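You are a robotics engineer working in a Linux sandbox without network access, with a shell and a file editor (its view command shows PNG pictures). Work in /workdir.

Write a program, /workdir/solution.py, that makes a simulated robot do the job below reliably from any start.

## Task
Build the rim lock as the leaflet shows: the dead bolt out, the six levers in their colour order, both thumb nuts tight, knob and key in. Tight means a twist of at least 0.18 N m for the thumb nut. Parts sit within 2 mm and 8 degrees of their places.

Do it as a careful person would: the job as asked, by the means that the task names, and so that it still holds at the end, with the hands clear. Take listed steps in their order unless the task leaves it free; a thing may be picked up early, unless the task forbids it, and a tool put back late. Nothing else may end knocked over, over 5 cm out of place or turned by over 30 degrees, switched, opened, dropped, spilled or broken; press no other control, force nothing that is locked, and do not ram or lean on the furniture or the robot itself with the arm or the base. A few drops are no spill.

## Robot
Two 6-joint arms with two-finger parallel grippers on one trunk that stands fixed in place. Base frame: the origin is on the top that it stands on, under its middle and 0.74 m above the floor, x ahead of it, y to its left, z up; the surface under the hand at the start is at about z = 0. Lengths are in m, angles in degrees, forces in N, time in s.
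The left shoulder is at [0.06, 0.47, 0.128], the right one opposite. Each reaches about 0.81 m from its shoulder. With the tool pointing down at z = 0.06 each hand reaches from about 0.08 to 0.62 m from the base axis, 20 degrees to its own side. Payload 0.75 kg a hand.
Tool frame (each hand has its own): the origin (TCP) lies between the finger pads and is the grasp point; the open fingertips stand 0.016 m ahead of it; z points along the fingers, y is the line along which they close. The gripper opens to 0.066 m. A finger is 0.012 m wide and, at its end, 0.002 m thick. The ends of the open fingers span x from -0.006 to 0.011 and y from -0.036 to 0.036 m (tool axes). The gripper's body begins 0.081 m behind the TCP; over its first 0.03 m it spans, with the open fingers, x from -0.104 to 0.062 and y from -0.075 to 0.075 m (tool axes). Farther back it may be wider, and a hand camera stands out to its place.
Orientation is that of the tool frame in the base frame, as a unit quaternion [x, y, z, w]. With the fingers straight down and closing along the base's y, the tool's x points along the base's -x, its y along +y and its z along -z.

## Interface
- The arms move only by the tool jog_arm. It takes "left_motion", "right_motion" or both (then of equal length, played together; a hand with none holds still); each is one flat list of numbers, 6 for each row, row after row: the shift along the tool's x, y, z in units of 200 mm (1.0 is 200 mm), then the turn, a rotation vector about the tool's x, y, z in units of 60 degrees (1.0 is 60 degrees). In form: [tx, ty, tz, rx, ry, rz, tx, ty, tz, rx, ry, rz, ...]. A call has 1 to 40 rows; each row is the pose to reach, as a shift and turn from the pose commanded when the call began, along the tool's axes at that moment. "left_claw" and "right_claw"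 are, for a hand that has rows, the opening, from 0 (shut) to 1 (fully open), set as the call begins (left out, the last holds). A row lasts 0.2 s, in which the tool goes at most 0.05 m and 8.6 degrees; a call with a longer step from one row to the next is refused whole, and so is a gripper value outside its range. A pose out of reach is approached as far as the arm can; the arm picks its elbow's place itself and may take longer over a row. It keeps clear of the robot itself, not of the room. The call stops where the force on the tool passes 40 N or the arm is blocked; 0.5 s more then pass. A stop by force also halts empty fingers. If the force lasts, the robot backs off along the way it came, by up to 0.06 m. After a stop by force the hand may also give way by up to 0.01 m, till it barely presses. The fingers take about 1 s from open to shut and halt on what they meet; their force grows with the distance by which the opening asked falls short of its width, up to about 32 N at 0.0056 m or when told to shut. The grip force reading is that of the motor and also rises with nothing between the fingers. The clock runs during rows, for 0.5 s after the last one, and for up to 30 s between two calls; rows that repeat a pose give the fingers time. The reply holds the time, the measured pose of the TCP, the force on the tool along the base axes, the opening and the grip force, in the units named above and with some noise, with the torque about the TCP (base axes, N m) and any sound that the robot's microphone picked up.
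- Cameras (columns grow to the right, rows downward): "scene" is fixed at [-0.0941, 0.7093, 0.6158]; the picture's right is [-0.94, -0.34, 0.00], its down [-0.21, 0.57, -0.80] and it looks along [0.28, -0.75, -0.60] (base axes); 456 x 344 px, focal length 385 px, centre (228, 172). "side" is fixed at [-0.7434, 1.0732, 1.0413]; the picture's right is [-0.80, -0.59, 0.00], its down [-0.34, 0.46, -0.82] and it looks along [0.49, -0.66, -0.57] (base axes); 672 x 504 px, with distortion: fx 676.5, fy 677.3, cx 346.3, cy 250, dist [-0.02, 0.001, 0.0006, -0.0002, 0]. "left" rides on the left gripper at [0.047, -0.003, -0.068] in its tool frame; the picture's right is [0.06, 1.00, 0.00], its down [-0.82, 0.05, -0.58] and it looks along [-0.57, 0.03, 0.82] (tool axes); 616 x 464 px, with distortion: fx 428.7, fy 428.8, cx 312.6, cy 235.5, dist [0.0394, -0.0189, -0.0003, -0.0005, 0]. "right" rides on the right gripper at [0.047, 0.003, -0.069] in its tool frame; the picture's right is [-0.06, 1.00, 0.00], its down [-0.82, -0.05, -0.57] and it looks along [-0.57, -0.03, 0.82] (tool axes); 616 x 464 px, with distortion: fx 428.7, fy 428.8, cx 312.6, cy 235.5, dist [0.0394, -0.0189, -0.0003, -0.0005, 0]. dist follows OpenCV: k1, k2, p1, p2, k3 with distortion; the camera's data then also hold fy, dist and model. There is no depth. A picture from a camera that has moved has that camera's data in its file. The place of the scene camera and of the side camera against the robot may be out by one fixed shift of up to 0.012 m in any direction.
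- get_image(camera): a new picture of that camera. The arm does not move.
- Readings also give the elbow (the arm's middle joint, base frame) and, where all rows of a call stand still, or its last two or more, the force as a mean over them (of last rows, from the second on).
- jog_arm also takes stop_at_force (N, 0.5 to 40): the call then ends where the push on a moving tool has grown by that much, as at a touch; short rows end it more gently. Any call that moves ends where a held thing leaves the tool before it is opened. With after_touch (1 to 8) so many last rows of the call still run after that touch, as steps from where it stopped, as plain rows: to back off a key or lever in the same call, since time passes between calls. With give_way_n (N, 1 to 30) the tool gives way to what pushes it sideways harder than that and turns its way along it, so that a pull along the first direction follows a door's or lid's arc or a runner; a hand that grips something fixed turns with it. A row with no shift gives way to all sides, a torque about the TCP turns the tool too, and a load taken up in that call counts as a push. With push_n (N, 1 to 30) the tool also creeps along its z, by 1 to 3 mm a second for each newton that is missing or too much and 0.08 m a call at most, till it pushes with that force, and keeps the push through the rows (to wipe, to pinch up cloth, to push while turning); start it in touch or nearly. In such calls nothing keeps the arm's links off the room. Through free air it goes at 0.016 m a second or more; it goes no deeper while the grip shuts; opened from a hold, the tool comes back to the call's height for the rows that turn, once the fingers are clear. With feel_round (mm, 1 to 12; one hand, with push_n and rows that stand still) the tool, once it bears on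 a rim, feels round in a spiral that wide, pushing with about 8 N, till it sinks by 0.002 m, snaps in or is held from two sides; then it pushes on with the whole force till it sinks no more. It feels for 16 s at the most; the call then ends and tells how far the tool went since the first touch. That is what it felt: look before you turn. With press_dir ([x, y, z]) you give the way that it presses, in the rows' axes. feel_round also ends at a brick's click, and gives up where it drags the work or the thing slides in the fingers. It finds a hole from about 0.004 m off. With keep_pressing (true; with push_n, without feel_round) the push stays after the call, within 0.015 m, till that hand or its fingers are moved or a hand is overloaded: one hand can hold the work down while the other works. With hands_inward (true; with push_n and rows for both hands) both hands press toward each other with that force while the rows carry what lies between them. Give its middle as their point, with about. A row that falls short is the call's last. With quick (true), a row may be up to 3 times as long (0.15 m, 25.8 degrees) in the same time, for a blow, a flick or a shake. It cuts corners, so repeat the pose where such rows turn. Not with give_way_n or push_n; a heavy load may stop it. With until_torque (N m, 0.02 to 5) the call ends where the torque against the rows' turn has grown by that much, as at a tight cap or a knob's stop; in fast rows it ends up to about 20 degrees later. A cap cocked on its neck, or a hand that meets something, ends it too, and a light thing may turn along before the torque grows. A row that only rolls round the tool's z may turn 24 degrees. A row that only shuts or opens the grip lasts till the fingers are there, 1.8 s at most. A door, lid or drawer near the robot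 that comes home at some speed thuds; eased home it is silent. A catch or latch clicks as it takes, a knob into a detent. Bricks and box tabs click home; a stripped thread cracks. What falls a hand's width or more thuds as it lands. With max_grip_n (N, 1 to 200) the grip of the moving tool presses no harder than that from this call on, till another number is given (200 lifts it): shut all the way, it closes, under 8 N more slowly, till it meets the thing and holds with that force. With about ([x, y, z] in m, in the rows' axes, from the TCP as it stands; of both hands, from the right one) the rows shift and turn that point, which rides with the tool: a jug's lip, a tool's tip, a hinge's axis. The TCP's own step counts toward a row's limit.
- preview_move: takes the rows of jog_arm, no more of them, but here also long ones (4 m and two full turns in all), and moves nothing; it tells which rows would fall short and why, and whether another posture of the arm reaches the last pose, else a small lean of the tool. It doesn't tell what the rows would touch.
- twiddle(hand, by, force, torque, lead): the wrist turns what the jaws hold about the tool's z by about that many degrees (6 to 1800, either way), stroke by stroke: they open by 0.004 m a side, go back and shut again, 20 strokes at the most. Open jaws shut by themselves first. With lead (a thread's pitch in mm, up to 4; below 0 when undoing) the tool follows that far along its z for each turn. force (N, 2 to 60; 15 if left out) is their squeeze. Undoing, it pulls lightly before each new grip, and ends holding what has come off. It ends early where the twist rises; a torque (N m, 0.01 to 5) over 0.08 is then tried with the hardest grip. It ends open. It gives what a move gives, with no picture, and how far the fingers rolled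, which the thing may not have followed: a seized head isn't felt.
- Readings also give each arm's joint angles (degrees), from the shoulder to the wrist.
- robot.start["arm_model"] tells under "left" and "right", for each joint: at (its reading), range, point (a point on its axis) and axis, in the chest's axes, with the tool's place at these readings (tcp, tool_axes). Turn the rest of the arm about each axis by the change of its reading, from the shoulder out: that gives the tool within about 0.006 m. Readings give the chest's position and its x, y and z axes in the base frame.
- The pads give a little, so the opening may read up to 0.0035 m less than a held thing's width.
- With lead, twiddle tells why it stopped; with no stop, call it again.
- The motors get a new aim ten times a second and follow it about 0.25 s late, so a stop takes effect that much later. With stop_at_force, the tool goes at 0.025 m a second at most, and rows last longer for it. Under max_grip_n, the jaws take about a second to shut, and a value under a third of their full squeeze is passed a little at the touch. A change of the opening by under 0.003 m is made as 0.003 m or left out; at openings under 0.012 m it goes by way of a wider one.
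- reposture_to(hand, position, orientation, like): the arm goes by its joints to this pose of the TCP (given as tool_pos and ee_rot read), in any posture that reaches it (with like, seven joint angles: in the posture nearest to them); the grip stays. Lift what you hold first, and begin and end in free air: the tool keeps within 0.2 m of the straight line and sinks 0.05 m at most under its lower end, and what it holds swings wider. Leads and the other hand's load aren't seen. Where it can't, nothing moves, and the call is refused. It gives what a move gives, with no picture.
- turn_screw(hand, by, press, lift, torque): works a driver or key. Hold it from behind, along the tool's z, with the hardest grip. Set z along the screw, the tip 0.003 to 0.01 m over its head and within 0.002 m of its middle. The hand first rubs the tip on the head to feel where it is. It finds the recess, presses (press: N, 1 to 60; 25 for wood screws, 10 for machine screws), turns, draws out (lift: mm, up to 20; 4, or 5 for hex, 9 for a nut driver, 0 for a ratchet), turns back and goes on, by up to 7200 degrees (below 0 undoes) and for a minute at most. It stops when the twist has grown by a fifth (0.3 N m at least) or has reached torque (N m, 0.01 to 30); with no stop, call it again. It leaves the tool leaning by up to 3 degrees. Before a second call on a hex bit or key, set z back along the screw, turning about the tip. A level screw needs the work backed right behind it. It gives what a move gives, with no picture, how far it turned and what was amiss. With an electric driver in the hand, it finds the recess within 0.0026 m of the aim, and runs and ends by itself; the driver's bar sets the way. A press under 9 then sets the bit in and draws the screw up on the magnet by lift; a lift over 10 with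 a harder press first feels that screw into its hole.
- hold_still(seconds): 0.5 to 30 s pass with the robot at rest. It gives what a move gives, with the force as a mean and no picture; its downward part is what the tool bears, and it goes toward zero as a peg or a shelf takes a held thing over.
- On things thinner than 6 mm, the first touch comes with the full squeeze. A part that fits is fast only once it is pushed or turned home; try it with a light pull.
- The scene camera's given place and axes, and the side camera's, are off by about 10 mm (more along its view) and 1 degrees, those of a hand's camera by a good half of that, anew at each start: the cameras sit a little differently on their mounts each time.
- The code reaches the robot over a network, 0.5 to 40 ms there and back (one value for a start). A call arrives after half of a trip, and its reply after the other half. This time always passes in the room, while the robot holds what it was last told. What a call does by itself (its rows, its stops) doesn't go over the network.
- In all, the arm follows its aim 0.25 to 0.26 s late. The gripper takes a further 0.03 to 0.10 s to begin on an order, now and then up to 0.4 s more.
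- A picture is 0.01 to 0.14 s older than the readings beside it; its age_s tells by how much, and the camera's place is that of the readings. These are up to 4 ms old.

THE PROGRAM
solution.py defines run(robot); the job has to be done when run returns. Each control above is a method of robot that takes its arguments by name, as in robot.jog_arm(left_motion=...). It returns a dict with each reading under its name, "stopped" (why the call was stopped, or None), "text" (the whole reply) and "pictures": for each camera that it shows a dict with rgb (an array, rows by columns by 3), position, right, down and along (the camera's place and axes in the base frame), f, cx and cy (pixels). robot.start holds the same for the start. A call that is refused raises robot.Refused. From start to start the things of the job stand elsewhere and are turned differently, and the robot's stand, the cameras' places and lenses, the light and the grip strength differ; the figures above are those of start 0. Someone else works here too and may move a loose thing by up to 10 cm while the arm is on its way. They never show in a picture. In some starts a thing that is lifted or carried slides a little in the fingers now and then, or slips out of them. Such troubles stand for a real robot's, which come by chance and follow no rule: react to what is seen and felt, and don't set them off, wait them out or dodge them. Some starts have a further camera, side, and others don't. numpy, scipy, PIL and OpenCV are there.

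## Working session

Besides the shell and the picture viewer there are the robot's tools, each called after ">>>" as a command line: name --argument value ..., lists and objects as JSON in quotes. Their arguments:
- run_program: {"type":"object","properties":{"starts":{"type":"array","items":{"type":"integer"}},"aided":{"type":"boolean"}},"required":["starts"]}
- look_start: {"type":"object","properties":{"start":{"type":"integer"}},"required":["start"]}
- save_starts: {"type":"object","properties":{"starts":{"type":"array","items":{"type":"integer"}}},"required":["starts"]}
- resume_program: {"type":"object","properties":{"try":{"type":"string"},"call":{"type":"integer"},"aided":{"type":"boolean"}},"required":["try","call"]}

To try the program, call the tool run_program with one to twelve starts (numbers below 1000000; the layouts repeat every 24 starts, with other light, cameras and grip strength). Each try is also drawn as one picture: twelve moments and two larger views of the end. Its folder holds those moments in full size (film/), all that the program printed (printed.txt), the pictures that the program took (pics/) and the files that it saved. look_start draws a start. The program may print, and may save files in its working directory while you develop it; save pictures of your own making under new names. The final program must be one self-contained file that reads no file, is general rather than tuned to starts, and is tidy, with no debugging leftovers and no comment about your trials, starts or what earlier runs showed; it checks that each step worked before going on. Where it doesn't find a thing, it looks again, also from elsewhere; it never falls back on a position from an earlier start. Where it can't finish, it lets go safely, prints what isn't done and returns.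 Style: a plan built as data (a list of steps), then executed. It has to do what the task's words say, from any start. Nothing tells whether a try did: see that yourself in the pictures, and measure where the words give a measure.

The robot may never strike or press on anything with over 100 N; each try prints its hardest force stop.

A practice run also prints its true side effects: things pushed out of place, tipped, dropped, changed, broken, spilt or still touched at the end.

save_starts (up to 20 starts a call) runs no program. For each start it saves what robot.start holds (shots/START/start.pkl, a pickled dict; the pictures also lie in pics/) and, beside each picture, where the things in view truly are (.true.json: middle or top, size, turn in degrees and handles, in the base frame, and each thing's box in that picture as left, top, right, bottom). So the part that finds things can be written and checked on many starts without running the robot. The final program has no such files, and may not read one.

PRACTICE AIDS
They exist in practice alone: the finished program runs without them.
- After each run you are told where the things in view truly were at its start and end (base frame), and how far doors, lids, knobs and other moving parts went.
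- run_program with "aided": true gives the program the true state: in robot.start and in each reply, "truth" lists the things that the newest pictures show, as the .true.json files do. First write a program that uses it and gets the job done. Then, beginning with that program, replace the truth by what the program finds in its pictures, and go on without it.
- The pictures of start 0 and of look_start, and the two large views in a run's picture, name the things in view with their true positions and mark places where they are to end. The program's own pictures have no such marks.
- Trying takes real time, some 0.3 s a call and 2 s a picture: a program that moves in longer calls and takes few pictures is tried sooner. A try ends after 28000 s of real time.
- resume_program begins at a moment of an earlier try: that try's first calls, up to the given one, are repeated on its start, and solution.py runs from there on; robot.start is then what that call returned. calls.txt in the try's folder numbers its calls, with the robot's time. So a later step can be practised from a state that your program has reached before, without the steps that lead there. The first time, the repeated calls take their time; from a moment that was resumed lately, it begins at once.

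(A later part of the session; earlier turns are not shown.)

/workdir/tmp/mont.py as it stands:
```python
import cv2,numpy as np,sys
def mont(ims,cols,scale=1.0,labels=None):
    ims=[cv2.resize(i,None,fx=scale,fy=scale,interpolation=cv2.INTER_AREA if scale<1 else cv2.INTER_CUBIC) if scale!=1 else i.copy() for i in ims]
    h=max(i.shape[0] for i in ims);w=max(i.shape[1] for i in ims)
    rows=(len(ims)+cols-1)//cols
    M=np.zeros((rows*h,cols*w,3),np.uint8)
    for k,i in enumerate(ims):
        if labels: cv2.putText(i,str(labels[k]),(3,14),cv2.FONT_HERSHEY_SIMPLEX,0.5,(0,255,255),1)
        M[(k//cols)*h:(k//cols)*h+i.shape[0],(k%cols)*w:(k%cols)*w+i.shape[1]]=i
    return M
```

```bash
cd /workdir; cat src/40_models.py
```

```text
# ---------------------------------------------------------------- the robot's shapes

@functools.lru_cache(maxsize=None)
def fingers_shape(width):
    shape = Shape()
    for sign in (1, -1):
        def side(points):
            return (np.array(points, float) + [0, width / 2, 0]) * [1, sign, 1]
        root = [(16.38, 4.49, -25), (16.78, 19.81, -25), (-16.09, 19.81, -25), (-16.09, 3.94, -25)]
        tip = [(8.55, 0, 16.42), (8.55, 1.51, 16.49), (-1.36, 1.51, 16.3), (-1.36, -0.11, 16.3)]
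        finger = Shape().loft(side([root, tip])[:, ::sign], solid=False)
        finger.edges = finger.edges[finger.edges[:, :2, 2].max(axis=1) > -25]
        shape.add(finger.mark(side([(6.83, 4.2, -25), (2.25, 1.78, -1.1), (-6.32, 4.13, -25)]), (0, -sign, 0)))
    return shape


@functools.lru_cache(maxsize=None)
def fingers_bulk(width, cuts=(0, 61)):
    """Both fingers and their carriages; each finger is cut in pieces at these distances from its tip."""
    shape = Shape()
    for sign in (1, -1):
        rings = [[(x, y, FINGER_TIP - s) for x in (-1.4 - 0.36 * s, 8.6 + 0.2 * s) for y in (0.1 * s, 1.5 + 0.446 * s)]
                 for s in cuts]
        pieces = [a + b for a, b in zip(rings, rings[1:])] + [list(itertools.product((-26, 26), (5, 33), (-30, -81)))]
        shape.corners += [(np.array(piece) + [0, width / 2, 0]) * [1, sign, 1] for piece in pieces]
    return shape


@functools.lru_cache(maxsize=None)
def hand_bulk(width):
    """The fingers as they are, and the rail, the two cameras and the wrist with a margin."""
    shape = Shape().add(fingers_bulk(width, (0, 4, 9, 16, 26, 40, 61)))
    shape.bulk(-40, 40, -80, 80, -118, -76).bulk(30, 68, -16, 16, -96, -64).bulk(-46, 46, -46, 46, -230, -112)
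    shape.corners.append(np.array([(x, y, z) for x, z in ((-112, -88), (-122, -115), (-70, -145), (-35, -140), (-35, -105))
                                   for y in (-32, 32)], float))
    return shape


def stand_bulk():
    """The table top, the robot's leaning pole and the bases of its arms."""
    shape = Shape().bulk(-900, 900, -900, 900, -50, 0).rod(0, 0, 55, 0, 38).rod(0, 0, 48, 38, 102)
    shape.loft([np.c_[circle(x, 0, 25, 8), np.full(8, z)] for x, z in ((0, 90), (-190, 700))])
    for x, y, _ in SHOULDER.values():
        shape.rod(x, y, 102, 0, 10).rod(x, y, 66, 0, 78).rod(x, y, 54, 78, 200).bulk(x - 210, x, y - 50, y + 50, 0, 62)
    return shape


# ---------------------------------------------------------------- the shapes of the lock and its boards

def case_shape():
    """The case on its base plate, with the origin in the middle of the top of its walls."""
    s, plate, floor = Shape(), -26.65, FLOOR
    s.prism(rectangle(-92.1, 92.1, -58.1, 58.1, 2), -32, plate)
    for a, b in itertools.product((-1, 1), repeat=2):
        s.prism(circle(82 * a, 47 * b, 4.33, 6, 30), plate, -22.3, solid=False)
        end = 40 if a == b == 1 else 30
        bracket = np.array([(69.1, 53.1), (45.9, 53.1), (45.9, 46.3), (62.3, 46.3), (62.3, end), (69.1, end)])
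        s.prism((bracket * [a, b])[::a * b], plate, -16.6, solid=False)
    inside = [(62, -17.4), (58.9, -17.4), (58.9, -42.9), (-58.9, -42.9), (-58.9, 42.9), (58.9, 42.9), (58.9, 38.4)]
    s.prism(np.vstack([[(62, 38.4)], rectangle(-62.05, 62.05, -46.05, 46.05, 2.5), inside]), floor, 0, solid=False)
    for x0, x1, y0, y1 in ((-61, 61, 43, 46), (-61, 61, -46, -43), (-62, -59, -43, 43), (59, 62, -43, -17.5),
                           (59, 62, 38.5, 43)):
        s.bulk(x0, x1, y0, y1, plate, 0)
    s.bulk(-61, 62, -45, 45, plate, floor).box(58.9, 62.05, 5.4, 17.65, floor, 0)
    s.mark([(62, -17.4, floor), (62, 5.4, floor)]).mark([(62, 17.65, floor), (62, 38.4, floor)])
    s.mark(np.c_[circle(*FOLLOWER_HOLE, 6.43)[[*range(24), 0]], np.full(25, floor)])
    for stud in STUDS:
        s.rod(*stud, 5.07, floor, 0).lathe(*stud, [(2.22, 0), (2.22, 11), (1.6, 12)])
    s.rod(*PIVOT, 1.75, floor, 0).rod(*KEY_PIN, 1.57, floor, -4.1).box(-51.15, -47.5, 20.9, 35.1, floor, -3.5)
    cradle = [(-7.8, floor), (7.8, floor), (7.8, -9.2), (5, -9.2), (5, -14.9), (-5, -14.9), (-5, -9.2), (-7.8, -9.2)]
    for x in (-19.5, -43.05):
        s.prism(np.array(cradle), x - 2.4, x + 2.4, place=at(0, 28, 0) @ rz(90) @ rx(90), solid=False)
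        s.bulk(x - 2.4, x + 2.4, 20.2, 35.8, floor, -14.9)
    return s


def dead_bolt_shape():
    plate = np.array([(22.3, 11), (-59.75, 11), (-59.75, -11), (-16.55, -11), (-14.8, -6.1), (-7.9, -6.1), (-6.3, -11),
                      (22.3, -11)])
    s = Shape().prism(plate, 0, 3, solid=False).bulk(-59.7, 22.3, -6, 11, 0, 3)
    s.edges = s.edges[s.edges[:, :2, 0].min(axis=1) < 22]
    s.prism(rectangle(-52.95, -34.55, -3.1, 3.1, 2), 0, 3, hole=True).box(22.3, 59.75, -10.7, 10.7, 0, 17.5)
    return s.lathe(STUMP, 0, [(2.1, 3), (2.1, 20.55), (1.2, 21.55)])


def lever_shape():
    """A lever without its belly and gate, which differ from one to the next."""
    nose, top = rectangle(0, 57.9, -12, 12, 2.5), LEVER_THICKNESS
    tail = [(6, 12), (-6.5, 8.5), (-8, 6.7), (-8, -6.7), (-6.5, -8.5), (6, -12), (20.9, -12), (42, -12)]
    s = Shape().prism(np.vstack([nose[:5], tail, nose[15:]]), 0, top, solid=False).rod(0, 0, 3.27, 0, top, hole=True)
    s.edges = s.edges[(s.edges[:, :2, 0].min(axis=1) < 20) | (s.edges[:, :2, 0].max(axis=1) > 43)]
    s.bulk(6, 57, -11.9, 11.9, 0, top).bulk(-7, 6, -8.4, 8.4, 0, top)
    lines = [[(7, -12), (7, 12)], [(20.9, -12), (20.9, -7.45), (29.9, -7.45), (29.9, 12)]]
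    lines += [[(a, 3.8), (b, 3.8), (b, -3.8), (a, -3.8)] for a, b in ((38.5, 33.2), (45.5, 50.6))]
    for line in lines:
        s.mark([(x, y, top) for x, y in line])
    return s


def ring_shape(outer, inner, z0, z1):
    return Shape().rod(0, 0, outer, z0, z1).rod(0, 0, inner, z0, z1, hole=True)


def latch_shape():
    frame = np.array([(-44.7, 0), (27, 0), (27, 17.5), (9.1, 17.5), (9.1, 6), (-38.95, 6), (-38.95, 16.8), (-44.7, 16.8)])
    s = Shape().prism(frame, -13, 13, place=rx(90), solid=False).box(-38.95, 3, -8.9, 8.9, 0, 6, hole=True)
    s.bulk(-44.7, -39, -13, 13, 0, 16.8).bulk(9.1, 27, -13, 13, 0, 17.5).bulk(3, 9.1, -13, 13, 0, 6)
    s.bulk(-39, 3, 8.9, 13, 0, 6).bulk(-39, 3, -13, -8.9, 0, 6)
    return s.prism(np.array([(27, 0), (44.7, 0), (44.7, 1.7), (31.5, 17.8), (27, 17.8)]), -10, 10, place=rx(90))


def follower_shape():
    s = Shape().rod(0, 0, 8.25, 0, 21.8).rod(0, 0, 6.1, -2.4, 0).box(-3.7, 3.7, -3.7, 3.7, -2.4, 21.8, hole=True)
    return s.box(-15.55, -4.3, -7.05, 7.05, 0, 9)


def cover_shape():
    top = COVER_THICKNESS
    arc = circle(-1.95, -30.1, 3.92, 18, -60)[:16]
    s = Shape().prism(rectangle(-62, 62, -46.2, 46.2, 3.5), top - 0.05, top, solid=False).bulk(-61, 61, -45, 45, 0, top)
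    for hole in (np.vstack([arc, [(-3.85, -42.65), (-0.05, -42.65)]]), *(circle(*stud, 2.7) for stud in STUDS)):
        s.mark(np.c_[np.vstack([hole, hole[:1]]), np.full(len(hole) + 1, top)])
    s.lathe(*FOLLOWER_HOLE, [(14, top), (14, 14), (13, 15)])
    return s.lathe(*FOLLOWER_HOLE, [(5, 14), (6.27, 15)], hole=True)


def nut_shape():
    return Shape().rod(0, 0, 12.45, 3.5, 12.25).rod(0, 0, 6.9, 0, 3.5).rod(0, 0, 2.87, 0, 12.25, hole=True)


def key_shape():
    upright = rz(90) @ rx(90)
    s = Shape().rod(0, 0, 3.38, 0, 38.6).box(-1.5, 1.5, -11.6, -2, 0.3, 8.9)
    s.prism(rectangle(-13.9, 13.9, 38.6, 60.4, 8.95), -2.05, 2.05, place=upright)
    return s.rod(0, 52.5, 3.4, -2.05, 2.05, hole=True, place=upright)


def knob_shape():
    s = Shape().box(-3.34, 3.34, -3.34, 3.34, 0, 34.8).lathe(0, 0, [(8.8, 34.8), (7.1, 50.7)])
    return s.lathe(0, 0, [(18.7, 50.7), (19.9, 54.3), (19.9, 61.65), (17, 65.7), (8, 67.5)])


def board_shape(length, width):
    """A board on the table, with the origin in the middle of its top."""
    return Shape().box(-length / 2, length / 2, -width / 2, width / 2, -BOARD_HEIGHT, 0)


def parts_board_shape():
    s = board_shape(219, 199.3).add(ring_shape(10.9, 5.25, 0, 36.3), at(-70.2, 62, 0))
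    s.add(ring_shape(9.75, 6.6, 0, 4.4), at(73.9, 0, 0))
    for x, y in itertools.product((60, 82), (-62.4, -49.6)):
        s.box(x - 2, x + 2, y - 1.5, y + 1.5, 0, 4.4)
    return s


def strip_shape():
    s = board_shape(190, 60)
    for x in (-60, 0, 60):
        s.rod(x, 0, 2, 0, 4)
    return s


def leaflet_shape(height=297):
    """The leaflet on its easel, with the origin in the middle of its lower edge."""
    face = rx(60)
    corners = apply(face, [(-210, height, 0), (-210, 0, 0), (210, 0, 0), (210, height, 0)])
    s = Shape().mark(corners, face[:3, 2])
    s.corners.append(np.vstack([corners, [(-210, 200, 0), (210, 200, 0)]]))
    return s


FINGER_TIP, PAD_MIDDLE = 16.4, 3.6  # in the hand's z and x
CASE_HEIGHT, FLOOR, BOARD_HEIGHT = 32.0, -22.45, 12.0
PIVOT, KEY_PIN, FOLLOWER_HOLE, STUDS = (-34, -6), (-2.05, -29.6), (8, 28), ((47, -33), (-48, -33))
STUMP, LEVER_THICKNESS, COVER_THICKNESS = -1.85, 2.5, 2.5
```

```bash
cd /workdir; cat src/50_arm.py src/52_view.py src/55_calib.py src/60_rig.py
```

```text
# ---------------------------------------------------------------- arms

class Snag(Exception):
    """Something went wrong that another go may mend."""


FULL_OPENING = 66.0
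JOINT_SCATTER = 0.15  # of the place where a joint comes to rest
STICKY = np.array([1, 1, 1, 0, 0, 1], bool)  # joints whose friction holds them while others move
JOINT_SETS = [np.flatnonzero((a, b, c, 1, 1, d)) for a, b, c, d in itertools.product((0, 1), repeat=4)]


class Arm:
    """Drives one arm in a closed loop on its readings.  Its poses are true ones, as far as they are calibrated."""

    def __init__(self, rig, side):
        self.rig, self.side = rig, side
        self.offsets = np.zeros(15)  # shift of the shoulder, zeros of the joints, step from the tool to the hand
        self.fix = np.eye(4)  # what the last picture adds to that
        # A joint stands while its aim leads it by less than a dead band: the band's middle and half width.
        self.band = np.array([(0, 0.27), (-1.0, 0.72), (-0.45, 0.42), (0, 0.1), (0, 0.15), (0, 0.4)])
        self.band_cov = np.array([spread(*s) for s in ((.1, .1), (.5, .2), (.3, .12), (.05, .03), (.1, .05), (.1, .1))])
        self.q = self.aim = self.width = self.force = None
        self.camera = self.camera_cov = None  # the camera in the hand, as its pictures of the fingers have it
        self.held = self.in_hand = None

    def read(self, reply):
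        q = np.array(reply[self.side + "_joint angles"])[[0, 1, 3, 4, 5, 6]] * JOINT_SIGN[self.side]
        tool = pose(Rotation.from_quat(reply[self.side + "_ee_rot"]).as_matrix(),
                    np.array(reply[self.side + "_tool_pos"]) * 1000)
        frames, weights = links(self.side, q), np.repeat([1 / 0.1, 1 / 0.06], 3)
        rates = joint_rates(frames, frames[-1]) * weights[:, None]
        miss = to_step(inv(frames[-1]) @ tool) * weights
        self.q = q + np.linalg.solve(rates.T @ rates + np.eye(6) / 0.03 ** 2, rates.T @ miss)
        self.width = reply[self.side + "_grip_width"] * 1000
        self.force = np.array(reply[self.side + "_contact_force"])

    def chain(self, q):
        """The true frames of the links and of the hand, for a reading."""
        frames = [at(*self.offsets[:3]) @ f for f in links(self.side, q + self.offsets[3:9])]
        return frames[:6] + [frames[6] @ from_step(self.offsets[9:])]

    @property
    def hand(self):
        return self.fix @ self.chain(self.q)[-1]

    def joints_for(self, hand):
        tool = at(*-self.offsets[:3]) @ inv(self.fix) @ hand @ inv(from_step(self.offsets[9:]))
        q = joint_angles(self.side, tool)
        return None if q is None else q - self.offsets[3:9]

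    def take_aim(self):
        """Makes the robot's own aim a known one, with the arm staying where it is."""
        self.aim = self.q + self.band[:, 0]
        tool = tool_pose(self.side, self.aim)
        self.rig.call("reposture_to", hand=self.side, position=(tool[:3, 3] / 1000).tolist(),
                      orientation=Rotation.from_matrix(tool[:3, :3]).as_quat().tolist())
        self.doubt_sag(0.15)

    def play(self, aims, opening=None, **options):
        """Sends aims for the joints, one row each."""
        back = inv(tool_pose(self.side, self.aim))
        rows = [to_step(back @ tool_pose(self.side, aim)) / np.repeat([200, 60], 3) for aim in aims]
        options[self.side + "_motion"] = np.ravel(rows).tolist()
        if opening is not None:
            options[self.side + "_claw"] = float(np.clip(opening / FULL_OPENING, 0, 1))
        reply = self.rig.call("jog_arm", **options)
        self.aim = aims[-1]
        if reply["stopped"]:
            self.take_aim()
            raise Snag("the arm was stopped: " + str(reply["stopped"]))

    def check_arrival(self):
        if np.abs(self.aim - self.band[:, 0] - self.q).max() > 4:
            self.take_aim()
            raise Snag("the arm fell short of its aim")

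    def doubt_sag(self, amount):
        self.band_cov[:, 0, 0] += (amount * np.array([0.3, 1, 0.7, 0.2, 0.5, 0.2])) ** 2

    def ways(self, change):
        return np.where(STICKY, np.sign(change), np.clip(change / 0.5, -1, 1))

    def aim_for(self, q, change):
        return q + self.band[:, 0] + self.ways(change) * self.band[:, 1]

    def learn_band(self, change, moved):
        """Takes in how far the aim leads each joint that went freely, or that should have gone and did not."""
        self.doubt_sag(0.03 + 0.01 * np.abs(moved[1:3]).sum())
        for j, way in enumerate(self.ways(change)):
            h = np.array([1, way])
            surprise = self.aim[j] - self.q[j] - h @ self.band[j]
            if not STICKY[j] or moved[j] * way > 0.08 or surprise * way > 0:
                gain = self.band_cov[j] @ h / (h @ self.band_cov[j] @ h + JOINT_SCATTER ** 2)
                self.band[j] += gain * np.clip(surprise, -0.8, 0.8)
                self.band_cov[j] -= np.outer(gain, h @ self.band_cov[j])

    def follow(self, path, pace=1.0, free=True, **options):
        """Moves through joint postures, in as many rows as the robot's limits ask for."""
        aims, before, last = [self.aim], self.q, self.q
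        for q in path:
            change, last = np.where(np.abs(q - last) > 0.05, q - last, 0), q
            begin, end = aims[-1], self.aim_for(q, change)
            coarse = [tool_pose(self.side, a) for a in np.linspace(begin, end, 7)]
            steps = np.array([to_step(inv(a) @ b) for a, b in zip(coarse, coarse[1:])])
            rows = 6 * np.linalg.norm(steps.reshape(-1, 2, 3), axis=2).max(axis=0) / (45, 8) / pace
            aims += list(np.linspace(begin, end, int(np.ceil(rows.max() + 1e-6)) + 1)[1:])
        if len(aims) == 2 and np.abs(aims[1] - aims[0]).max() < 0.4:
            # the motors ignore so small a change, so slacken the shoulder's aim on the way
            aims.insert(1, aims[1] + [0, -0.4 if change[1] >= 0 else 0.4, 0, 0, 0, 0])
        aims += [aims[-1]] * (1 if len(aims) < 5 else 2)
        for k in range(1, len(aims), 20):
            self.play(aims[k:k + 20], **options)
        if free:
            self.learn_band(change, self.q - before)

    def miss(self, goal, tip):
        """The step that is left for a frame on the hand, in the goal's axes."""
        return -to_step(inv(goal) @ self.hand @ tip)

    def posture_near(self, goal, tip, allowed):
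        """A posture that takes a frame on the hand to a goal close by, with few joints: each adds its scatter."""
        frames = self.chain(self.q)
        rates = joint_rates(frames, frames[-1] @ tip) / np.array(allowed)[:, None]
        miss, options = self.miss(goal, tip) / allowed, []
        for chosen in JOINT_SETS:
            a, q = rates[:, chosen], self.q.copy()
            step = np.linalg.solve(a.T @ a + 0.05 * np.eye(len(chosen)), a.T @ miss)
            q[chosen] += step
            options.append((np.sum((a @ step - miss) ** 2) + np.sum((a * JOINT_SCATTER) ** 2), q))
        return min(options, key=lambda option: option[0])[1]

    def nudge(self, goal, tip, allowed, **options):
        self.follow([self.posture_near(goal, tip, allowed)], pace=0.15, **options)

    def settle(self, goal, tip, allowed, goes=8):
        """Nudges until the frame on the hand is as near the goal as allowed; tells whether it is."""
        for _ in range(goes):
            if np.all(np.abs(self.miss(goal, tip)) <= allowed):
                return True
            self.nudge(goal, tip, allowed)
        return bool(np.all(np.abs(self.miss(goal, tip)) <= allowed))


# ---------------------------------------------------------------- views

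class View(Picture):
    """A picture from a hand's camera, with the posture in which it was taken."""

    def __init__(self, shot, arm):
        super().__init__(shot)
        self.arm, self.q, self.fix, self.width = arm, arm.q, arm.fix, round(arm.width, 1)

    @property
    def camera(self):
        return self.fix @ self.arm.chain(self.q)[-1] @ self.arm.camera

    def blockers(self, things, margin=-0.1):
        """The fingers and the things, as far as they are in this picture."""
        found, back = [(fingers_bulk(self.width), inv(self.arm.camera), 1.5)], inv(self.camera)
        for thing in things:
            pixels = self.project(apply(back @ thing.place, thing.shape.hull))
            if np.all(pixels.max(axis=0) > 0) and np.all(pixels.min(axis=0) < self.size):
                found.append((thing.shape, back @ thing.place, margin))
        return found

    def ground(self, pixels, height=0.0):
        """Where the rays through the pixels meet a level plane."""
        camera = self.camera
        rays = self.rays(pixels) @ camera[:3, :3].T
        return camera[:3, 3] + rays * ((height - camera[2, 3]) / np.minimum(rays[..., 2:], -0.05))

    def locate(self, shape, guess, cov, blockers):
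        """The best fit of a shape near a guessed place in the room; its place is given in the camera."""
        prior = inv(self.camera) @ guess
        doubt = np.sqrt(cov.diagonal()[:3].max()) * self.focal[0] / max(np.linalg.norm(prior[:3, 3]), 60)
        starts = [prior]
        if doubt > 2:
            starts += [place for _, place in self.slide(shape, prior, 2 * int(min(1.5 * doubt, 30)), blockers, 3)]
        fits = [self.fit(shape, start, cov, blockers, 6 if doubt < 12 else 12, prior) for start in starts]

        def merit(fit):
            away = to_step(inv(prior) @ fit.place)
            return fit.score - 0.002 * away @ np.linalg.solve(cov, away)
        return max(fits, key=merit)

    def share(self, shape, fit):
        """How much of the shape's near side this picture shows."""
        return fit.count / max(len(shape.seen_from(inv(fit.place)[:3, 3])[0]), 1)

    def hunt(self, shape, places, reach, cell, cov, blockers, tries=4):
        """The best fit of a shape that lies like one of the places, anywhere within reach of them."""
        centre = np.mean([apply(place, shape.hull).mean(axis=0) for place in places], axis=0)
        size = np.linalg.norm(np.ptp(shape.hull, axis=0)) / 2
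        chart = Chart(self, self.camera, centre, reach + 1.2 * size, cell, blockers)
        matches = chart.sweep(shape, places, reach, keep=1)[:tries]
        pixels = 3 * cell * self.focal[0] / np.linalg.norm(centre - chart.eye)
        fits = [self.fit(shape, inv(self.camera) @ place, cov, blockers, max(6, 2 * pixels)) for _, place in matches]
        return max(fits, key=lambda fit: fit.score * min(1, self.share(shape, fit) / 0.6))


# ---------------------------------------------------------------- calibration

ARM_SPREAD = np.array([0.3, 0.3, 1.0, 1.0, 1.0, 1.0, 3.0, 3.0, 3.0, 0.7, 0.4, 0.6, 0.3, 0.3, 0.3])
ARM_SLACK = spread(0.3, 0.3, 0.3, 0.08, 0.08, 0.08)  # what the arm's model leaves unexplained, in the hand's axes


def with_slack(info, thing_in_hand):
    """What a fit says about the arm's model, given that the model is not exact."""
    a = carry(inv(thing_in_hand))
    return info @ np.linalg.inv(np.eye(6) + a @ ARM_SLACK @ a.T @ info)


def calibrate(arms, fixtures, sightings):
    """Fits the arms' offsets and the places of the fixtures, which stand level, to all sightings of them."""
    column = {arm: 15 * k for k, arm in enumerate(arms)}
    column.update({thing: 15 * len(arms) + 3 * k for k, thing in enumerate(fixtures)})
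    stiff = np.r_[np.tile(ARM_SPREAD ** -2, len(arms)), np.full(3 * len(fixtures), 1e-5)]
    for _ in range(8):
        normal = np.diag(stiff)
        pull = -stiff * np.r_[np.ravel([arm.offsets for arm in arms]), np.zeros(3 * len(fixtures))]
        for arm, q, thing, in_hand, info in sightings:
            frames, back = arm.chain(q), inv(thing.place)
            miss = to_step(back @ frames[-1] @ in_hand)
            rates = np.zeros((6, len(stiff)))
            rates[:, column[arm]:column[arm] + 15] = np.c_[carry(back)[:, :3], joint_rates(frames, thing.place),
                                                           carry(back @ frames[-1])]
            rates[[0, 1, 5], column[thing] + np.arange(3)] = -1
            weighed = rates.T @ info / np.sqrt(1 + miss @ info @ miss / 15)
            normal, pull = normal + weighed @ rates, pull - weighed @ miss
        step = np.linalg.solve(normal, pull)
        for arm in arms:
            arm.offsets = arm.offsets + step[column[arm]:column[arm] + 15]
        for thing in fixtures:
            x, y, angle = step[column[thing]:column[thing] + 3]
            thing.place = thing.place @ at(x, y, 0) @ rz(angle)
        if np.abs(step).max() < 0.03:
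            break


# ---------------------------------------------------------------- the robot in its room

CRUISE = 78  # the hand and its load travel above this height, over all parts
PARK = {"left": at(200, 340, 230) @ DOWN, "right": at(200, -340, 230) @ DOWN}


class Thing:
    def __init__(self, name, shape, place=None):
        self.name, self.shape, self.place = name, shape, place


def line(start, end, spacing=15):
    """Poses on the straight way from one pose to another, without the first."""
    step = to_step(inv(start) @ end)
    count = int(np.ceil(max(np.linalg.norm(step[:3]) / spacing, np.linalg.norm(step[3:]) / 10, 1e-6)))
    return [start @ from_step(step * (k + 1) / count) for k in range(count)]


def raised(place, height):
    return at(0, 0, height) @ place


class Rig:
    """Both arms with their cameras, what stands round them, and the ways between."""

    def __init__(self, robot):
        self.robot = robot
        self.arms = [Arm(self, side) for side in SHOULDER]
        self.things = [Thing("stand", stand_bulk(), np.eye(4))]
        for arm in self.arms:
            arm.read(robot.start)

    def call(self, name, **arguments):
        try:
            reply = getattr(self.robot, name)(**arguments)
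        except self.robot.Refused as refusal:
            raise Snag(f"{name} was refused: {refusal}")
        for arm in self.arms:
            arm.read(reply)
        return reply

    def picture(self, arm):
        return View(self.robot.get_image(camera=arm.side)["pictures"][arm.side], arm)

    def find_camera(self, arm, view):
        """Learns from the fingers in a picture where the camera sits in the hand."""
        shape = fingers_shape(view.width)
        if arm.camera is None:
            given = inv(view.given) @ arm.hand
            starts = [place for depth in range(-16, 17, 4) for _, place in view.slide(shape, at(0, 0, depth) @ given, 70)]
            fits, cov = [view.fit(shape, start, spread(3, 3, 3, .5, .5, .5), reach=8) for start in starts], 25
            fit, cov = max(fits, key=lambda fit: fit.score), spread(5, 5, 5, .5, .5, .5)
        else:
            cov = arm.camera_cov + spread(.1, .1, .1, .02, .02, .02)
            fit = view.fit(shape, inv(arm.camera), cov, reach=3)
        if fit.score > 0.5:
            arm.camera, arm.camera_cov = inv(fit.place), np.linalg.inv(np.linalg.inv(cov) + fit.info)

    def standing(self, *without):
        """The things whose places are known and that no hand holds."""
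        without += tuple(arm.held for arm in self.arms)
        return [thing for thing in self.things if thing.place is not None and thing not in without]

    def room(self, arm, *without):
        """All that this arm must keep clear of, as one shape; the other hand counts as parked."""
        shape = Shape()
        for thing in self.standing(*without):
            shape.add(thing.shape, thing.place, edges=False)
        return shape.add(hand_bulk(FULL_OPENING), PARK[self.other(arm).side], edges=False)

    def other(self, arm):
        return self.arms[arm is self.arms[0]]

    def route(self, arm, start, goal, room, load):
        """Postures that lead up, across and down from one pose of the hand to another; None if there is no way."""
        def lowest(hand):
            return apply(hand, load.hull)[:, 2].min()

        step = to_step(inv(start) @ goal)
        near = np.linalg.norm((goal - start)[:2, 3]) < 40 and np.linalg.norm(step[3:]) < 25
        floor = min(lowest(start), lowest(goal))
        for level in (floor if near else max(floor, CRUISE)) + np.array([0, 15, 35, 65, 100, 150]):
            over = [raised(end, max(0, level - lowest(end))) for end in (start, goal)]
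            up, down = line(start, over[0]), [over[1]] + line(over[1], goal)
            postures = [arm.joints_for(hand) for hand in up + down]
            if min(map(joint_room, postures)) < 1:
                continue
            a, b = postures[len(up) - 1:len(up) + 1]
            count = int(np.abs((b - a) * [2, 2, 2, 1, 1, 0.6]).max() / 5) + 2
            across = [arm.fix @ arm.chain(q)[-1] for q in np.linspace(a, b, count)]
            if (all(room.gap(load, hand) > 7 and lowest(hand) > level - 12 for hand in across)
                    and all(room.gap(load, hand) > min(0, room.gap(load, start)) - 1 for hand in up[:-1] + down[1:-1])):
                return postures
        return None

    def travel(self, arm, goal, opening=None):
        other = self.other(arm)
        if goal is not PARK[arm.side]:
            self.park(other)
        load = Shape().add(hand_bulk(round(max(arm.width, opening or 0))))
        if arm.held:
            load.add(arm.held.shape, arm.in_hand, edges=False)
        room, arm.fix = self.room(arm), np.eye(4)
        path = self.route(arm, arm.hand, goal, room, load)
        for via in (PARK[arm.side], at(220, SHOULDER[arm.side][1] / 3, 220) @ DOWN):
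            if path is None:
                legs = [self.route(arm, a, b, room, load) for a, b in ((arm.hand, via), (via, goal))]
                path = None if None in legs else legs[0] + legs[1]
        if path is None:
            raise Snag("there is no free way for the " + arm.side + " hand")
        arm.follow(path, opening=opening)
        arm.check_arrival()

    def park(self, arm):
        if np.linalg.norm((arm.hand - PARK[arm.side])[:3, 3]) > 40:
            self.travel(arm, PARK[arm.side])

    def look(self, point, distance, arms=None, azimuths=range(0, 360, 30), pitches=(-10, 15), unlike=()):
        """Takes a picture of a point from a free pose, if it can from a direction unlike those of earlier views."""
        point, options = np.array(point, float), []
        for arm in arms or self.arms:
            room, load = self.room(arm), hand_bulk(FULL_OPENING)
            for azimuth, pitch, extra in itertools.product(azimuths, pitches, (0, 30, 70, 120)):
                hand = rz(azimuth) @ ry(pitch) @ rx(180)
                ray = (hand @ arm.camera)[:3, :3] @ unit(np.array([0, -0.17, 1]))
                eye = point - ray * (distance + extra)
                hand = at(*(eye - (hand @ arm.camera)[:3, 3])) @ hand
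                q = arm.joints_for(hand)
                if joint_room(q) > 6 and q[2] > 25:
                    alike = max([ray @ unit(point - view.camera[:3, 3]) for view in unlike], default=0)
                    cost = np.abs(q - arm.q).max() / 200 + extra / 60 + 8 * max(0, alike - 0.6) + abs(q[2] - 100) / 100
                    options.append((cost, arm, hand, eye, room, load))
        for _, arm, hand, eye, room, load in sorted(options, key=lambda option: option[0]):
            if room.gap(load, hand) > 12 and not room.hides(eye, point[None] + 25 * unit(eye - point))[0]:
                self.travel(arm, hand, None if arm.held else FULL_OPENING)
                return self.picture(arm)
        return None
```

```bash
cd /workdir; cat dev/lib.py dev/data.py dev/rig0.py dev/x_parts.py tmp/cov.py; ls runs | tail -30; ls shots/0 shots/0/pics
```

```text
import glob,pickle,json,sys,os
for _f in sorted(glob.glob('/workdir/src/[0-9]*.py')):
    exec(compile(open(_f).read(),_f,'exec'))
sys.path.insert(0,'/workdir/tmp')
from mont import mont
np.set_printoptions(precision=2,suppress=True,linewidth=220)
def overlay(pic,items,scale=2,crop=None,gain=None,blockers=()):
    im=pic.rgb[:,:,::-1]
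    if gain is None: gain=min(3,235/np.percentile(im,98))
    im=np.clip(im*gain,0,255).astype(np.uint8)
    im=cv2.resize(im,None,fx=scale,fy=scale,interpolation=cv2.INTER_CUBIC)
    allp=[]
    for k,(sh,M) in enumerate(items):
        i,a=pic.visible(sh,M,blockers)
        if not len(i): continue
        _,px,_=pic.outline(sh,M,i,a); allp.append(px)
        for u in px: cv2.circle(im,tuple(np.round(((u+.5)*scale-.5)*16).astype(int)),12,[(0,0,255),(0,255,0),(255,0,255),(255,255,0)][k%4],-1,cv2.LINE_AA,4)
    if crop=='auto' and allp:
        a=np.vstack(allp); crop=(max(0,a[:,0].min()-15),max(0,a[:,1].min()-15),a[:,0].max()+15,a[:,1].max()+15)
    if crop is not None and crop!='auto':
        x0,y0,x1,y1=[int(c*scale) for c in crop]; im=im[y0:y1,x0:x1]
    return im
def fitmont(ims,cols,w,h,labels=None):
    out=[]
    for i in ims:
        s=min(w/i.shape[1],h/i.shape[0]); out.append(cv2.resize(i,None,fx=s,fy=s,interpolation=cv2.INTER_AREA if s<1 else cv2.INTER_CUBIC))
    return mont(out,cols,1,labels)
def learn(make,par,views,fixed=(),widths=(4,3,2,1.4,1,1,.8,.8),sig=3.,posecov=None,verbose=True):
    """views: list of [pic, place, blockers]; refines shape parameters and poses together"""
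    par=dict(par);p0=dict(par);names=[k for k in par if k not in fixed]
    for width in widths:
        sh=make(par); alt=[make({**par,k:par[k]+.01}) for k in names]
        n=len(names);H=np.eye(n)/sig**2;g=np.array([(p0[k]-par[k])/sig**2 for k in names]);back=[];sc=[]
        for v in views:
            pic,M,bl=v[:3]
            i,a=pic.visible(sh,M,bl)
            if len(i)<8: back.append(None);sc.append(0);continue
            X,px,nr=pic.outline(sh,M,i,a)
            off,sure=pic.edges_near(px,nr,2.5*width+1)
            W=sure/(1+(off/width)**2)**2;b=W.argmax(1);r=np.arange(len(i));w=W[r,b]/(0.25+0.03*np.bincount(i)[i]);o=off[r,b]
            sc.append(np.mean(sure[r,b]*np.exp(-.5*(o/.9)**2)))
            J=pic.rates(M,X,nr)
            S=np.stack([np.sum((pic.project(apply(M,s.points(i,a)))-px)*nr,1)/.01 for s in alt],1) if n else np.zeros((len(i),0))
            A=J.T@(J*w[:,None])+np.linalg.inv(spread(5,5,5,3,3,3) if posecov is None else posecov);B=J.T@(S*w[:,None]);Ai=np.linalg.inv(A);c=J.T@(w*o)
            H+=S.T@(S*w[:,None])-B.T@Ai@B;g+=S.T@(w*o)-B.T@Ai@c;back.append((Ai,B,c))
        d=np.linalg.solve(H,g) if n else np.zeros(0)
        for k,x in zip(names,d): par[k]+=x
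        for v,bk in zip(views,back):
            if bk: v[1]=v[1]@from_step(bk[0]@(bk[2]-bk[1]@d))
    if verbose:
        sd=np.sqrt(np.diag(np.linalg.inv(H))) if n else []
        print(' '.join(f'{k}={par[k]:.2f}'+(f'(±{s:.1f})' if s>.15 else '') for k,s in zip(names,sd)));print('scores',np.round(sc,2))
    return par
def pnp(pic,X,u):
    K=np.array([[pic.focal[0],0,pic.centre[0]],[0,pic.focal[1],pic.centre[1]],[0,0,1]])
    ok,r,t=cv2.solvePnP(np.array(X,float),np.array(u,float),K,np.array([0.0394,-0.0189,-0.0003,-0.0005,0]),flags=cv2.SOLVEPNP_SQPNP)
    return pose(cv2.Rodrigues(r)[0],t.ravel())
def backproject(pic,M,u,z):
    Mi=inv(M);d=pic.rays(u)@Mi[:3,:3].T;e=Mi[:3,3]
    return e+d*((z-e[2])/d[...,2])[...,None]
def rectify(pic,M,x0,x1,y0,y1,z,res=8,grid=10,gain=None):
    xs=np.arange(x0,x1,1/res);ys=np.arange(y1,y0,-1/res)
    G=np.stack([*np.meshgrid(xs,ys),np.full((len(ys),len(xs)),z)],-1)
    u=pic.project(apply(M,G)).astype(np.float32)
    im=cv2.remap(pic.rgb,u[...,0],u[...,1],cv2.INTER_CUBIC)[:,:,::-1]
    if gain is None: gain=min(3,235/np.percentile(im,98))
    im=np.ascontiguousarray(np.clip(im*gain,0,255).astype(np.uint8))
    if grid:
        for x in range(int(np.ceil(x0/grid))*grid,int(x1)+1,grid):
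            cv2.putText(im,str(x),(int((x-x0)*res)-8,12),0,.4,(0,255,255),1)
            for y in range(int(np.ceil(y0/grid))*grid,int(y1)+1,grid): cv2.drawMarker(im,(int((x-x0)*res),int((y1-y)*res)),(0,0,255),cv2.MARKER_CROSS,5)
        for y in range(int(np.ceil(y0/grid))*grid,int(y1)+1,grid): cv2.putText(im,str(y),(0,int((y1-y)*res)+4),0,.4,(0,255,255),1)
    return im
def plot(series,w=900,h=330,title='',ylim=None,xlim=None):
    """series: (x,y,colour,radius or 0 for line)"""
    im=np.full((h,w,3),255,np.uint8)
    X=np.concatenate([s[0] for s in series]);Y=np.concatenate([s[1] for s in series])
    x0,x1=xlim or (X.min(),X.max());y0,y1=ylim or (Y.min(),Y.max())
    P=lambda x,y:(int(40+(x-x0)/(x1-x0+1e-9)*(w-50)),int(h-20-(y-y0)/(y1-y0+1e-9)*(h-35)))
    for lo,hi,ax in((y0,y1,1),(x0,x1,0)):
        st=10**np.floor(np.log10((hi-lo)/4+1e-9));st*=5 if (hi-lo)/st>20 else 2 if (hi-lo)/st>10 else 1
        for v in np.arange(np.ceil(lo/st)*st,hi,st):
            a,b=(P(x0,v),P(x1,v)) if ax else (P(v,y0),P(v,y1));cv2.line(im,a,b,(220,220,220));cv2.putText(im,f'{v:.3g}' if abs(v)>1e-9 else '0',(0,a[1]+4) if ax else (a[0]-8,h-4),0,.4,(0,0,0))
    for x,y,c,r in series:
        p=[P(a,b) for a,b in zip(x,y)]
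        if np.isscalar(r) and r==0:
            for a,b in zip(p,p[1:]): cv2.line(im,a,b,c,1,cv2.LINE_AA)
        else:
            for a,rr in zip(p,np.broadcast_to(r,len(p))): cv2.circle(im,a,int(rr),c,-1,cv2.LINE_AA)
    cv2.putText(im,title,(45,12),0,.5,(0,0,0));return im
exec(open('/workdir/dev/lib.py').read())
_D={}
def run11(s):
    if s not in _D: _D[s]=pickle.load(open(f'/workdir/runs/011_start{s}/pics.pkl','rb'))
    return _D[s]
def raw(p,gain=None):
    im=p['rgb'][:,:,::-1].astype(float)
    if gain is None: gain=min(3,235/np.percentile(im,99))
    return np.clip(im*gain,0,255).astype(np.uint8)
def crop(p,c,half,scale=3,gain=None):
    pic=Picture(p);u=pic.project(apply(inv(p['cam']),np.array(c,float)))
    h=half*pic.focal[0]/np.linalg.norm(p['cam'][:3,3]-c)
    s=scale
    M=np.array([[s/(2*h),0,-(u[0]-h)*s/(2*h)],[0,s/(2*h),-(u[1]-h)*s/(2*h)]])
    im=cv2.warpAffine(p['rgb'][:,:,::-1].copy(),M,(s,s),flags=cv2.INTER_CUBIC).astype(float)
    if gain is None: gain=min(3,235/np.percentile(im,99))
    return np.clip(im*gain,0,255).astype(np.uint8)
def truth(s):
    T={}
    for p in run11(s)['pics']:
        for t in p['truth'] or []:
            L=T.setdefault(t['name'],[]);c=np.array(t['centre'])*1000
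            if all(np.linalg.norm(c-o['c'])>8 for o in L): L.append(dict(t,c=c))
    return T
def aimed(p,T):
    L=T[p['tag']];cam=p['cam']
    return min(L,key=lambda t:np.linalg.norm(t['c']-cam[:3,3]))
def views_of(s,idx,place,shape,extra=(),reach=24,cov=spread(3,3,3,1.5,1.5,1.5)):
    V=[]
    for i in idx:
        p=run11(s)['pics'][i];pic=Picture(p);bl=[(fingers_bulk(p['width']),inv(p['Y']),1.5)]+[(sh,inv(p['cam'])@M,m) for sh,M,m in extra]
        M=inv(p['cam'])@place
        c=[pic.fit(shape,m,cov,bl,reach=8) for _,m in pic.slide(shape,M,reach,bl,3)]
        if not c: continue
        f=max(c,key=lambda f:f.score);V.append([pic,f.place,bl,p])
    return V
def show(V,sh,name='tmp/a.png',cols=4,w=450,h=330):
    cv2.imwrite(name,fitmont([overlay(v[0],[(sh,v[1])],4,'auto',blockers=v[2]) for v in V],cols,w,h))
def worlds(V,ref):
    for v in V: print(to_step(inv(ref)@v[3]['cam']@v[1]).round(1))
def learn_world(make,par,sets,fixed=(),widths=(5,4,3,2,1.4,1,1,.8,.8),sig=3.,level=.3,reach=24,extra=()):
    """sets: (start, indices, world place); one pose per set, small corrections per view"""
    par=dict(par);p0=dict(par);names=[k for k in par if k not in fixed];n=len(names)
    W=[M.copy() for _,_,M in sets];V=[]
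    for k,(s,idx,M) in enumerate(sets):
        for v in views_of(s,idx,M,make(par),reach=reach,extra=extra,cov=spread(2,2,2,1,1,1)):
            V.append(v+[k,v[3]['cam']])
    cs=np.array([.4,.4,.4,.15,.15,.15])
    for width in widths:
        sh=make(par);alt=[make({**par,k:par[k]+.01}) for k in names]
        N=n+6*len(W)+6*len(V);H=np.zeros((N,N));g=np.zeros(N);sc=[]
        H[:n,:n]=np.eye(n)/sig**2;g[:n]=[(p0[k]-par[k])/sig**2 for k in names]
        for k,M in enumerate(W):
            w=np.array([20,20,20,level,level,10.])**-2 if lean(sets[k][2])%180<1 or lean(sets[k][2])>179 else np.array([20,20,20,10,10,10.])**-2
            a=n+6*k;H[a:a+6,a:a+6]+=np.diag(w);g[a:a+6]-=w*to_step(inv(sets[k][2])@M)
        for j,v in enumerate(V):
            pic,M,bl,p,k,cam=v
            i,a=pic.visible(sh,M,bl);b0=n+6*len(W)+6*j
            e=to_step(inv(W[k])@cam@M);A=np.zeros((6,N));A[:,b0:b0+6]=np.eye(6);A[:,n+6*k:n+6*k+6]=-np.eye(6)
            C=carry(inv(M));I=np.linalg.inv(C@np.diag(cs**2)@C.T);H+=A.T@I@A;g-=A.T@I@e
            if len(i)<8: sc.append(0);continue
            X,px,nr=pic.outline(sh,M,i,a);off,sure=pic.edges_near(px,nr,2.5*width+1)
            Wt=sure/(1+(off/width)**2)**2;b=Wt.argmax(1);r=np.arange(len(i));w=Wt[r,b]/(0.25+0.03*np.bincount(i)[i]);o=off[r,b]
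            sc.append(np.mean(sure[r,b]*np.exp(-.5*(o/.9)**2)))
            J=np.zeros((len(i),N));J[:,b0:b0+6]=pic.rates(M,X,nr)
            for c,s in enumerate(alt): J[:,c]=np.sum((pic.project(apply(M,s.points(i,a)))-px)*nr,1)/.01
            H+=J.T@(J*w[:,None]);g+=J.T@(w*o)
        d=np.linalg.solve(H,g)
        for k,x in zip(names,d): par[k]+=x
        for k in range(len(W)): W[k]=W[k]@from_step(d[n+6*k:n+6*k+6])
        for j,v in enumerate(V): v[1]=v[1]@from_step(d[n+6*len(W)+6*j:][:6])
    sd=np.sqrt(np.diag(np.linalg.inv(H)))
    print(' '.join(f'{k}={par[k]:.2f}'+(f'(±{s:.1f})' if s>.15 else '') for k,s in zip(names,sd)));print('scores',np.round(sc,2))
    for M,(s,_,M0) in zip(W,sets): print(' set',s,(M[:3,3]-M0[:3,3]).round(1),to_step(inv(M0)@M)[3:].round(1))
    return par,V,W
import pickle,time
class Thing:
    def __init__(s,name,shape): s.name,s.shape,s.place=name,shape,None
class Rig0:
    def __init__(s,robot):
        s.robot=robot;s.arms={h:Arm(s,h) for h in('left','right')};s.pics=[];s.sightings=[];s.case=Thing('case',case_shape())
        for a in s.arms.values():
            a.read(robot.start);pic=Picture(robot.start['pictures'][a.side]);a.X=inv(a.hand)@pic.given
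            sh=fingers_shape(a.width);best=None
            for dz in range(-16,17,4):
                for sc,M in pic.slide(sh,at(0,0,dz)@inv(a.X),70):
                    f=pic.fit(sh,M,spread(3,3,3,.5,.5,.5),reach=8)
                    if best is None or f.score>best.score: best=f
            a.camera=inv(best.place);a.cov=np.linalg.inv(np.linalg.inv(spread(5,5,5,.5,.5,.5))+best.info);print(a.side,best.score,to_step(inv(a.X)@a.camera).round(1))
    def call(s,name,**kw):
        r=getattr(s.robot,name)(**kw)
        for a in s.arms.values(): a.read(r)
        s.last=r
        return r
    def look(s,a,tag,case=False):
        r=s.robot.get_image(camera=a.side);shot=r['pictures'][a.side];pic=Picture(shot)
        if case:
            f=pic.fit(fingers_shape(a.width),inv(a.camera),a.cov+spread(.1,.1,.1,.02,.02,.02),reach=3)
            if f.score>.5: a.camera=inv(f.place);a.cov=np.linalg.inv(np.linalg.inv(a.cov)+f.info)
            bl=[(fingers_bulk(a.width),inv(a.camera),1.5)];cam=a.hand@a.camera
            if not any(x[0] is a for x in s.sightings):
                ch=Chart(pic,cam,(170,0,20),200,2.5,bl)
                c=ch.sweep(s.case.shape,[at(170,0,32)@rz(k) for k in range(0,360,6)],80,keep=1)
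                f=max((pic.fit(s.case.shape,inv(cam)@M,spread(10,10,10,4,4,4),bl,reach=20) for _,M in c[:4]),key=lambda f:f.score)
                if s.case.place is None: M=cam@f.place;s.case.place=at(*M[:2,3],32)@rz(heading(M))
            else:
                P=inv(cam)@s.case.place
                f=max((pic.fit(s.case.shape,M,spread(5,5,5,3,3,3),bl,reach=12) for _,M in pic.slide(s.case.shape,P,30,bl,2)),key=lambda f:f.score)
            e=to_step(inv(s.case.place)@cam@f.place)
            if f.score>.45:
                ih=a.camera@f.place;s.sightings.append((a,a.q.copy(),s.case,ih,with_slack(f.info,ih)));calibrate(list(s.arms.values()),[s.case],s.sightings)
            print(a.side,round(f.score,2),e.round(1),to_step(inv(tool_pose(a.side,a.q)@a.X)@pic.given).round(1),file=LOGF)
        s.pics.append(dict(shot,tag=tag,side=a.side,q=a.q.copy(),width=a.width,other=s.arms['left' if a.side=='right' else 'right'].q.copy(),truth=r.get('truth')))
    def save(s):
        for p in s.pics:
            a=s.arms[p['side']];p['cam']=a.chain(p['q'])[-1]@a.camera;p['Y']=a.camera
            o=s.arms['left' if a.side=='right' else 'right'];p['otherhand']=o.chain(p['other'])[-1]
        pickle.dump(dict(pics=s.pics,case=s.case.place,off={h:a.offsets for h,a in s.arms.items()}),open('pics.pkl','wb'))
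        for a in s.arms.values(): print(a.side,a.offsets.round(2))
HANDPTS=np.array([[x,y,z] for x in(-6,11) for y in(-36,36) for z in(16,)]+[[x,y,z] for x in(-104,-20,62) for y in(-75,0,75) for z in(-81,-111)]+[[x,y,-50] for y in(-25,25) for x in(40,75)]+[[x,y,-25] for y in(-60,60) for x in(-18,18)])
LOGF=open('log.txt','w')
def view(a,c,az,tilt,dist,up=.15):
    """hand pose whose camera sees c at dist, the tool's x toward az, pitched by tilt"""
    G=rz(az)@ry(tilt)@rx(180)
    cam=G@a.camera;ray=cam[:3,:3]@unit(np.array([0,-up,1]))
    return at(*(np.array(c)-ray*dist-cam[:3,3]))@G
def safe(R,a,G,low):
    q=a.joints_for(G)
    if joint_room(q)<6 or q[2]<25: return False
    P=apply(G,HANDPTS);e=apply(inv(R.case.place if R.case.place is not None else at(170,0,32)@rz(-90)),P)
    sh=np.array(SHOULDER[a.side])
    return P[:,2].min()>low and np.hypot(P[:,0],P[:,1]).min()>75 and np.hypot(*G[:2,3])>100 and ((e[:,1]-.5*P[:,2]>150)&(abs(e[:,0])<300)).sum()==0 and np.hypot(*(P[:,:2]-sh[:2]).T).min()>130
def go(a,G,high=135):
    A=a.hand;path=[]
    up=lambda M:at(0,0,max(0,high-apply(M,HANDPTS)[:,2].min()))@M
    for M in(up(A),up(G)):
        q=a.joints_for(M)
        if joint_room(q)>3: path.append(q)
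    a.follow(path+[a.joints_for(G)])
def start(robot):
    R=Rig0(robot)
    for a in R.arms.values(): a.take_aim()
    R.park={'left':at(200,340,230)@DOWN,'right':at(200,-340,230)@DOWN}
    for a in R.arms.values(): a.follow([a.joints_for(R.park[a.side])])
    for a in R.arms.values():
        sg=-1 if a.side=='right' else 1
        for az,tilt,d in((90,-15,300),(90,10,220),(150,0,230),(30,-10,230),(-30,0,250),(-80,-10,240),(130,-25,200),(60,-20,190)):
            c=(170,0,20) if R.case.place is None else R.case.place[:3,3]-[0,0,12]
            G=view(a,c,az*sg,tilt,d)
            if not safe(R,a,G,85): print('skip',az,file=LOGF);continue
            go(a,G,110);R.look(a,'cal',True)
        go(a,R.park[a.side])
    return R
def run(robot):
  R=start(robot)
  try:
    T={}
    for t in robot.start['truth']['things'] if isinstance(robot.start['truth'],dict) and 'things' in robot.start['truth'] else robot.start['truth']:
        T.setdefault(t['name'],[]).append(np.array(t['centre'])*1000)
    tall=T.get('door knob',[])+T.get('pipe key',[])
    full=abs(T['dead bolt'][0][0]-41)<.6
    names=['thumb nut','key bush','knob follower','door knob']+(['dead bolt','latch bolt','latch spring','pipe key','packing washer','red-marked lever','black-marked lever','purple-marked lever','rim lock cover'] if full else [])
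    if full: T['packing washer']=[np.array([153,-293,22.])]
    last=None
    for n in names:
        for c in T.get(n,[])[:2]:
            a=R.arms['left' if c[1]>60 else 'right']
            if last not in(None,a): go(last,R.park[last.side])
            last=a;got=[];sg=-1 if a.side=='right' else 1
            for az,tilt in((90,-20),(150,15),(210,0),(270,12),(30,10),(-30,-10),(120,25),(60,25),(180,25),(0,25)):
                for d in(125,145,170,200):
                    d+=35*(n in('dead bolt','rim lock cover','door knob'))
                    G=view(a,c,az*sg,tilt,d)
                    P=apply(G,HANDPTS);near=min([np.hypot(*(P[P[:,2]<95,:2]-t[:2]).T).min(initial=999) for t in tall]+[999])
                    if safe(R,a,G,52 if near>55 else 88): go(a,G,100);R.look(a,n);got.append(d);break
                if len(got)>=(6 if full else 4): break
            print(n,got,file=LOGF)
    go(last,R.park[last.side])
    if full:
        L,A=R.arms['left'],R.arms['right']
        for az in(180,90,0):
            go(L,at(230,120,150)@rz(az)@rx(180))
            G=view(A,(230,120,200),-90,35,300)
            if joint_room(A.joints_for(G))>2: A.follow([A.joints_for(G)]);R.look(A,'hand')
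        go(L,R.park['left'])
        for c,az,tilt in(((0,0,120),-20,25),((0,0,120),-70,25),((60,-470,40),60,0),((420,0,100),-150,15),((420,-100,100),180,0)):
            G=view(A,c,az,tilt,330)
            if joint_room(A.joints_for(G))>2 and apply(G,HANDPTS)[:,2].min()>100: go(A,G,150);R.look(A,'room')
  finally: R.save()
exec(open('/workdir/dev/data.py').read())
p=run11(0)['pics'][0];pic=Picture(p);Y=p['Y']
SURVEY=[((170,20),90,-18,310),((170,0),0,5,290),((170,0),190,0,300),((40,150),30,-20,330),((70,290),-20,-22,330),((260,330),160,-20,330),((340,130),150,-20,330),((370,380),120,-20,330)]
xs,ys=np.meshgrid(np.arange(-120,480,4),np.arange(-500,500,4));G=np.stack([xs,ys,0*xs+6],-1).reshape(-1,3).astype(float);N=np.zeros(len(G))
for side,sg in(('left',1),('right',-1)):
    for (x,y),az,pitch,d in SURVEY:
        hand=rz(az*sg)@ry(pitch)@rx(180);ray=(hand@Y)[:3,:3]@unit(np.array([0,-.17,1]));eye=np.array([x,y*sg,0])-ray*d
        hand=at(*(eye-(hand@Y)[:3,3]))@hand;q=joint_angles(side,hand);cam=hand@Y
        S=apply(inv(cam),G);k=pic.clear(S,[(fingers_bulk(66),inv(Y),1.5),(stand_bulk(),inv(cam),0)])&(np.linalg.norm(S,axis=1)<450);N+=k
        if sg>0: print(hand[:3,3],q,stand_bulk().gap(hand_bulk(66),hand))
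im=cv2.applyColorMap((np.clip(N,0,5)*50).astype(np.uint8).reshape(xs.shape).T[::-1,::-1],cv2.COLORMAP_JET);im=cv2.resize(im,None,fx=4,fy=4,interpolation=0)
for s in range(24):
    for f in glob.glob(f'shots/{s}/pics/*.true.json'):
        J=json.load(open(f));J=J['things'] if isinstance(J,dict) else J
        for t in J:
            if t['name'] in('thumb nut','key bush','door knob','knob follower'): cv2.circle(im,(int(500-t['centre'][1]*1000),int(480-t['centre'][0]*1000)),4,(255,255,255),-1)
cv2.imwrite('tmp/a.png',im)
003_start0
004_start0
005_start0
006_start0
007_start0
007_start1
008_start0
009_start0
010_start0
010_start101
010_start202
010_start303
011_start0
011_start12
011_start13
011_start20
011_start8
shots/0:
pics
start.pkl

shots/0/pics:
000_left.json
000_left.png
000_left.true.json
000_right.json
000_right.png
000_right.true.json
000_scene.json
000_scene.png
000_scene.true.json
000_side.json
000_side.png
000_side.true.json
```

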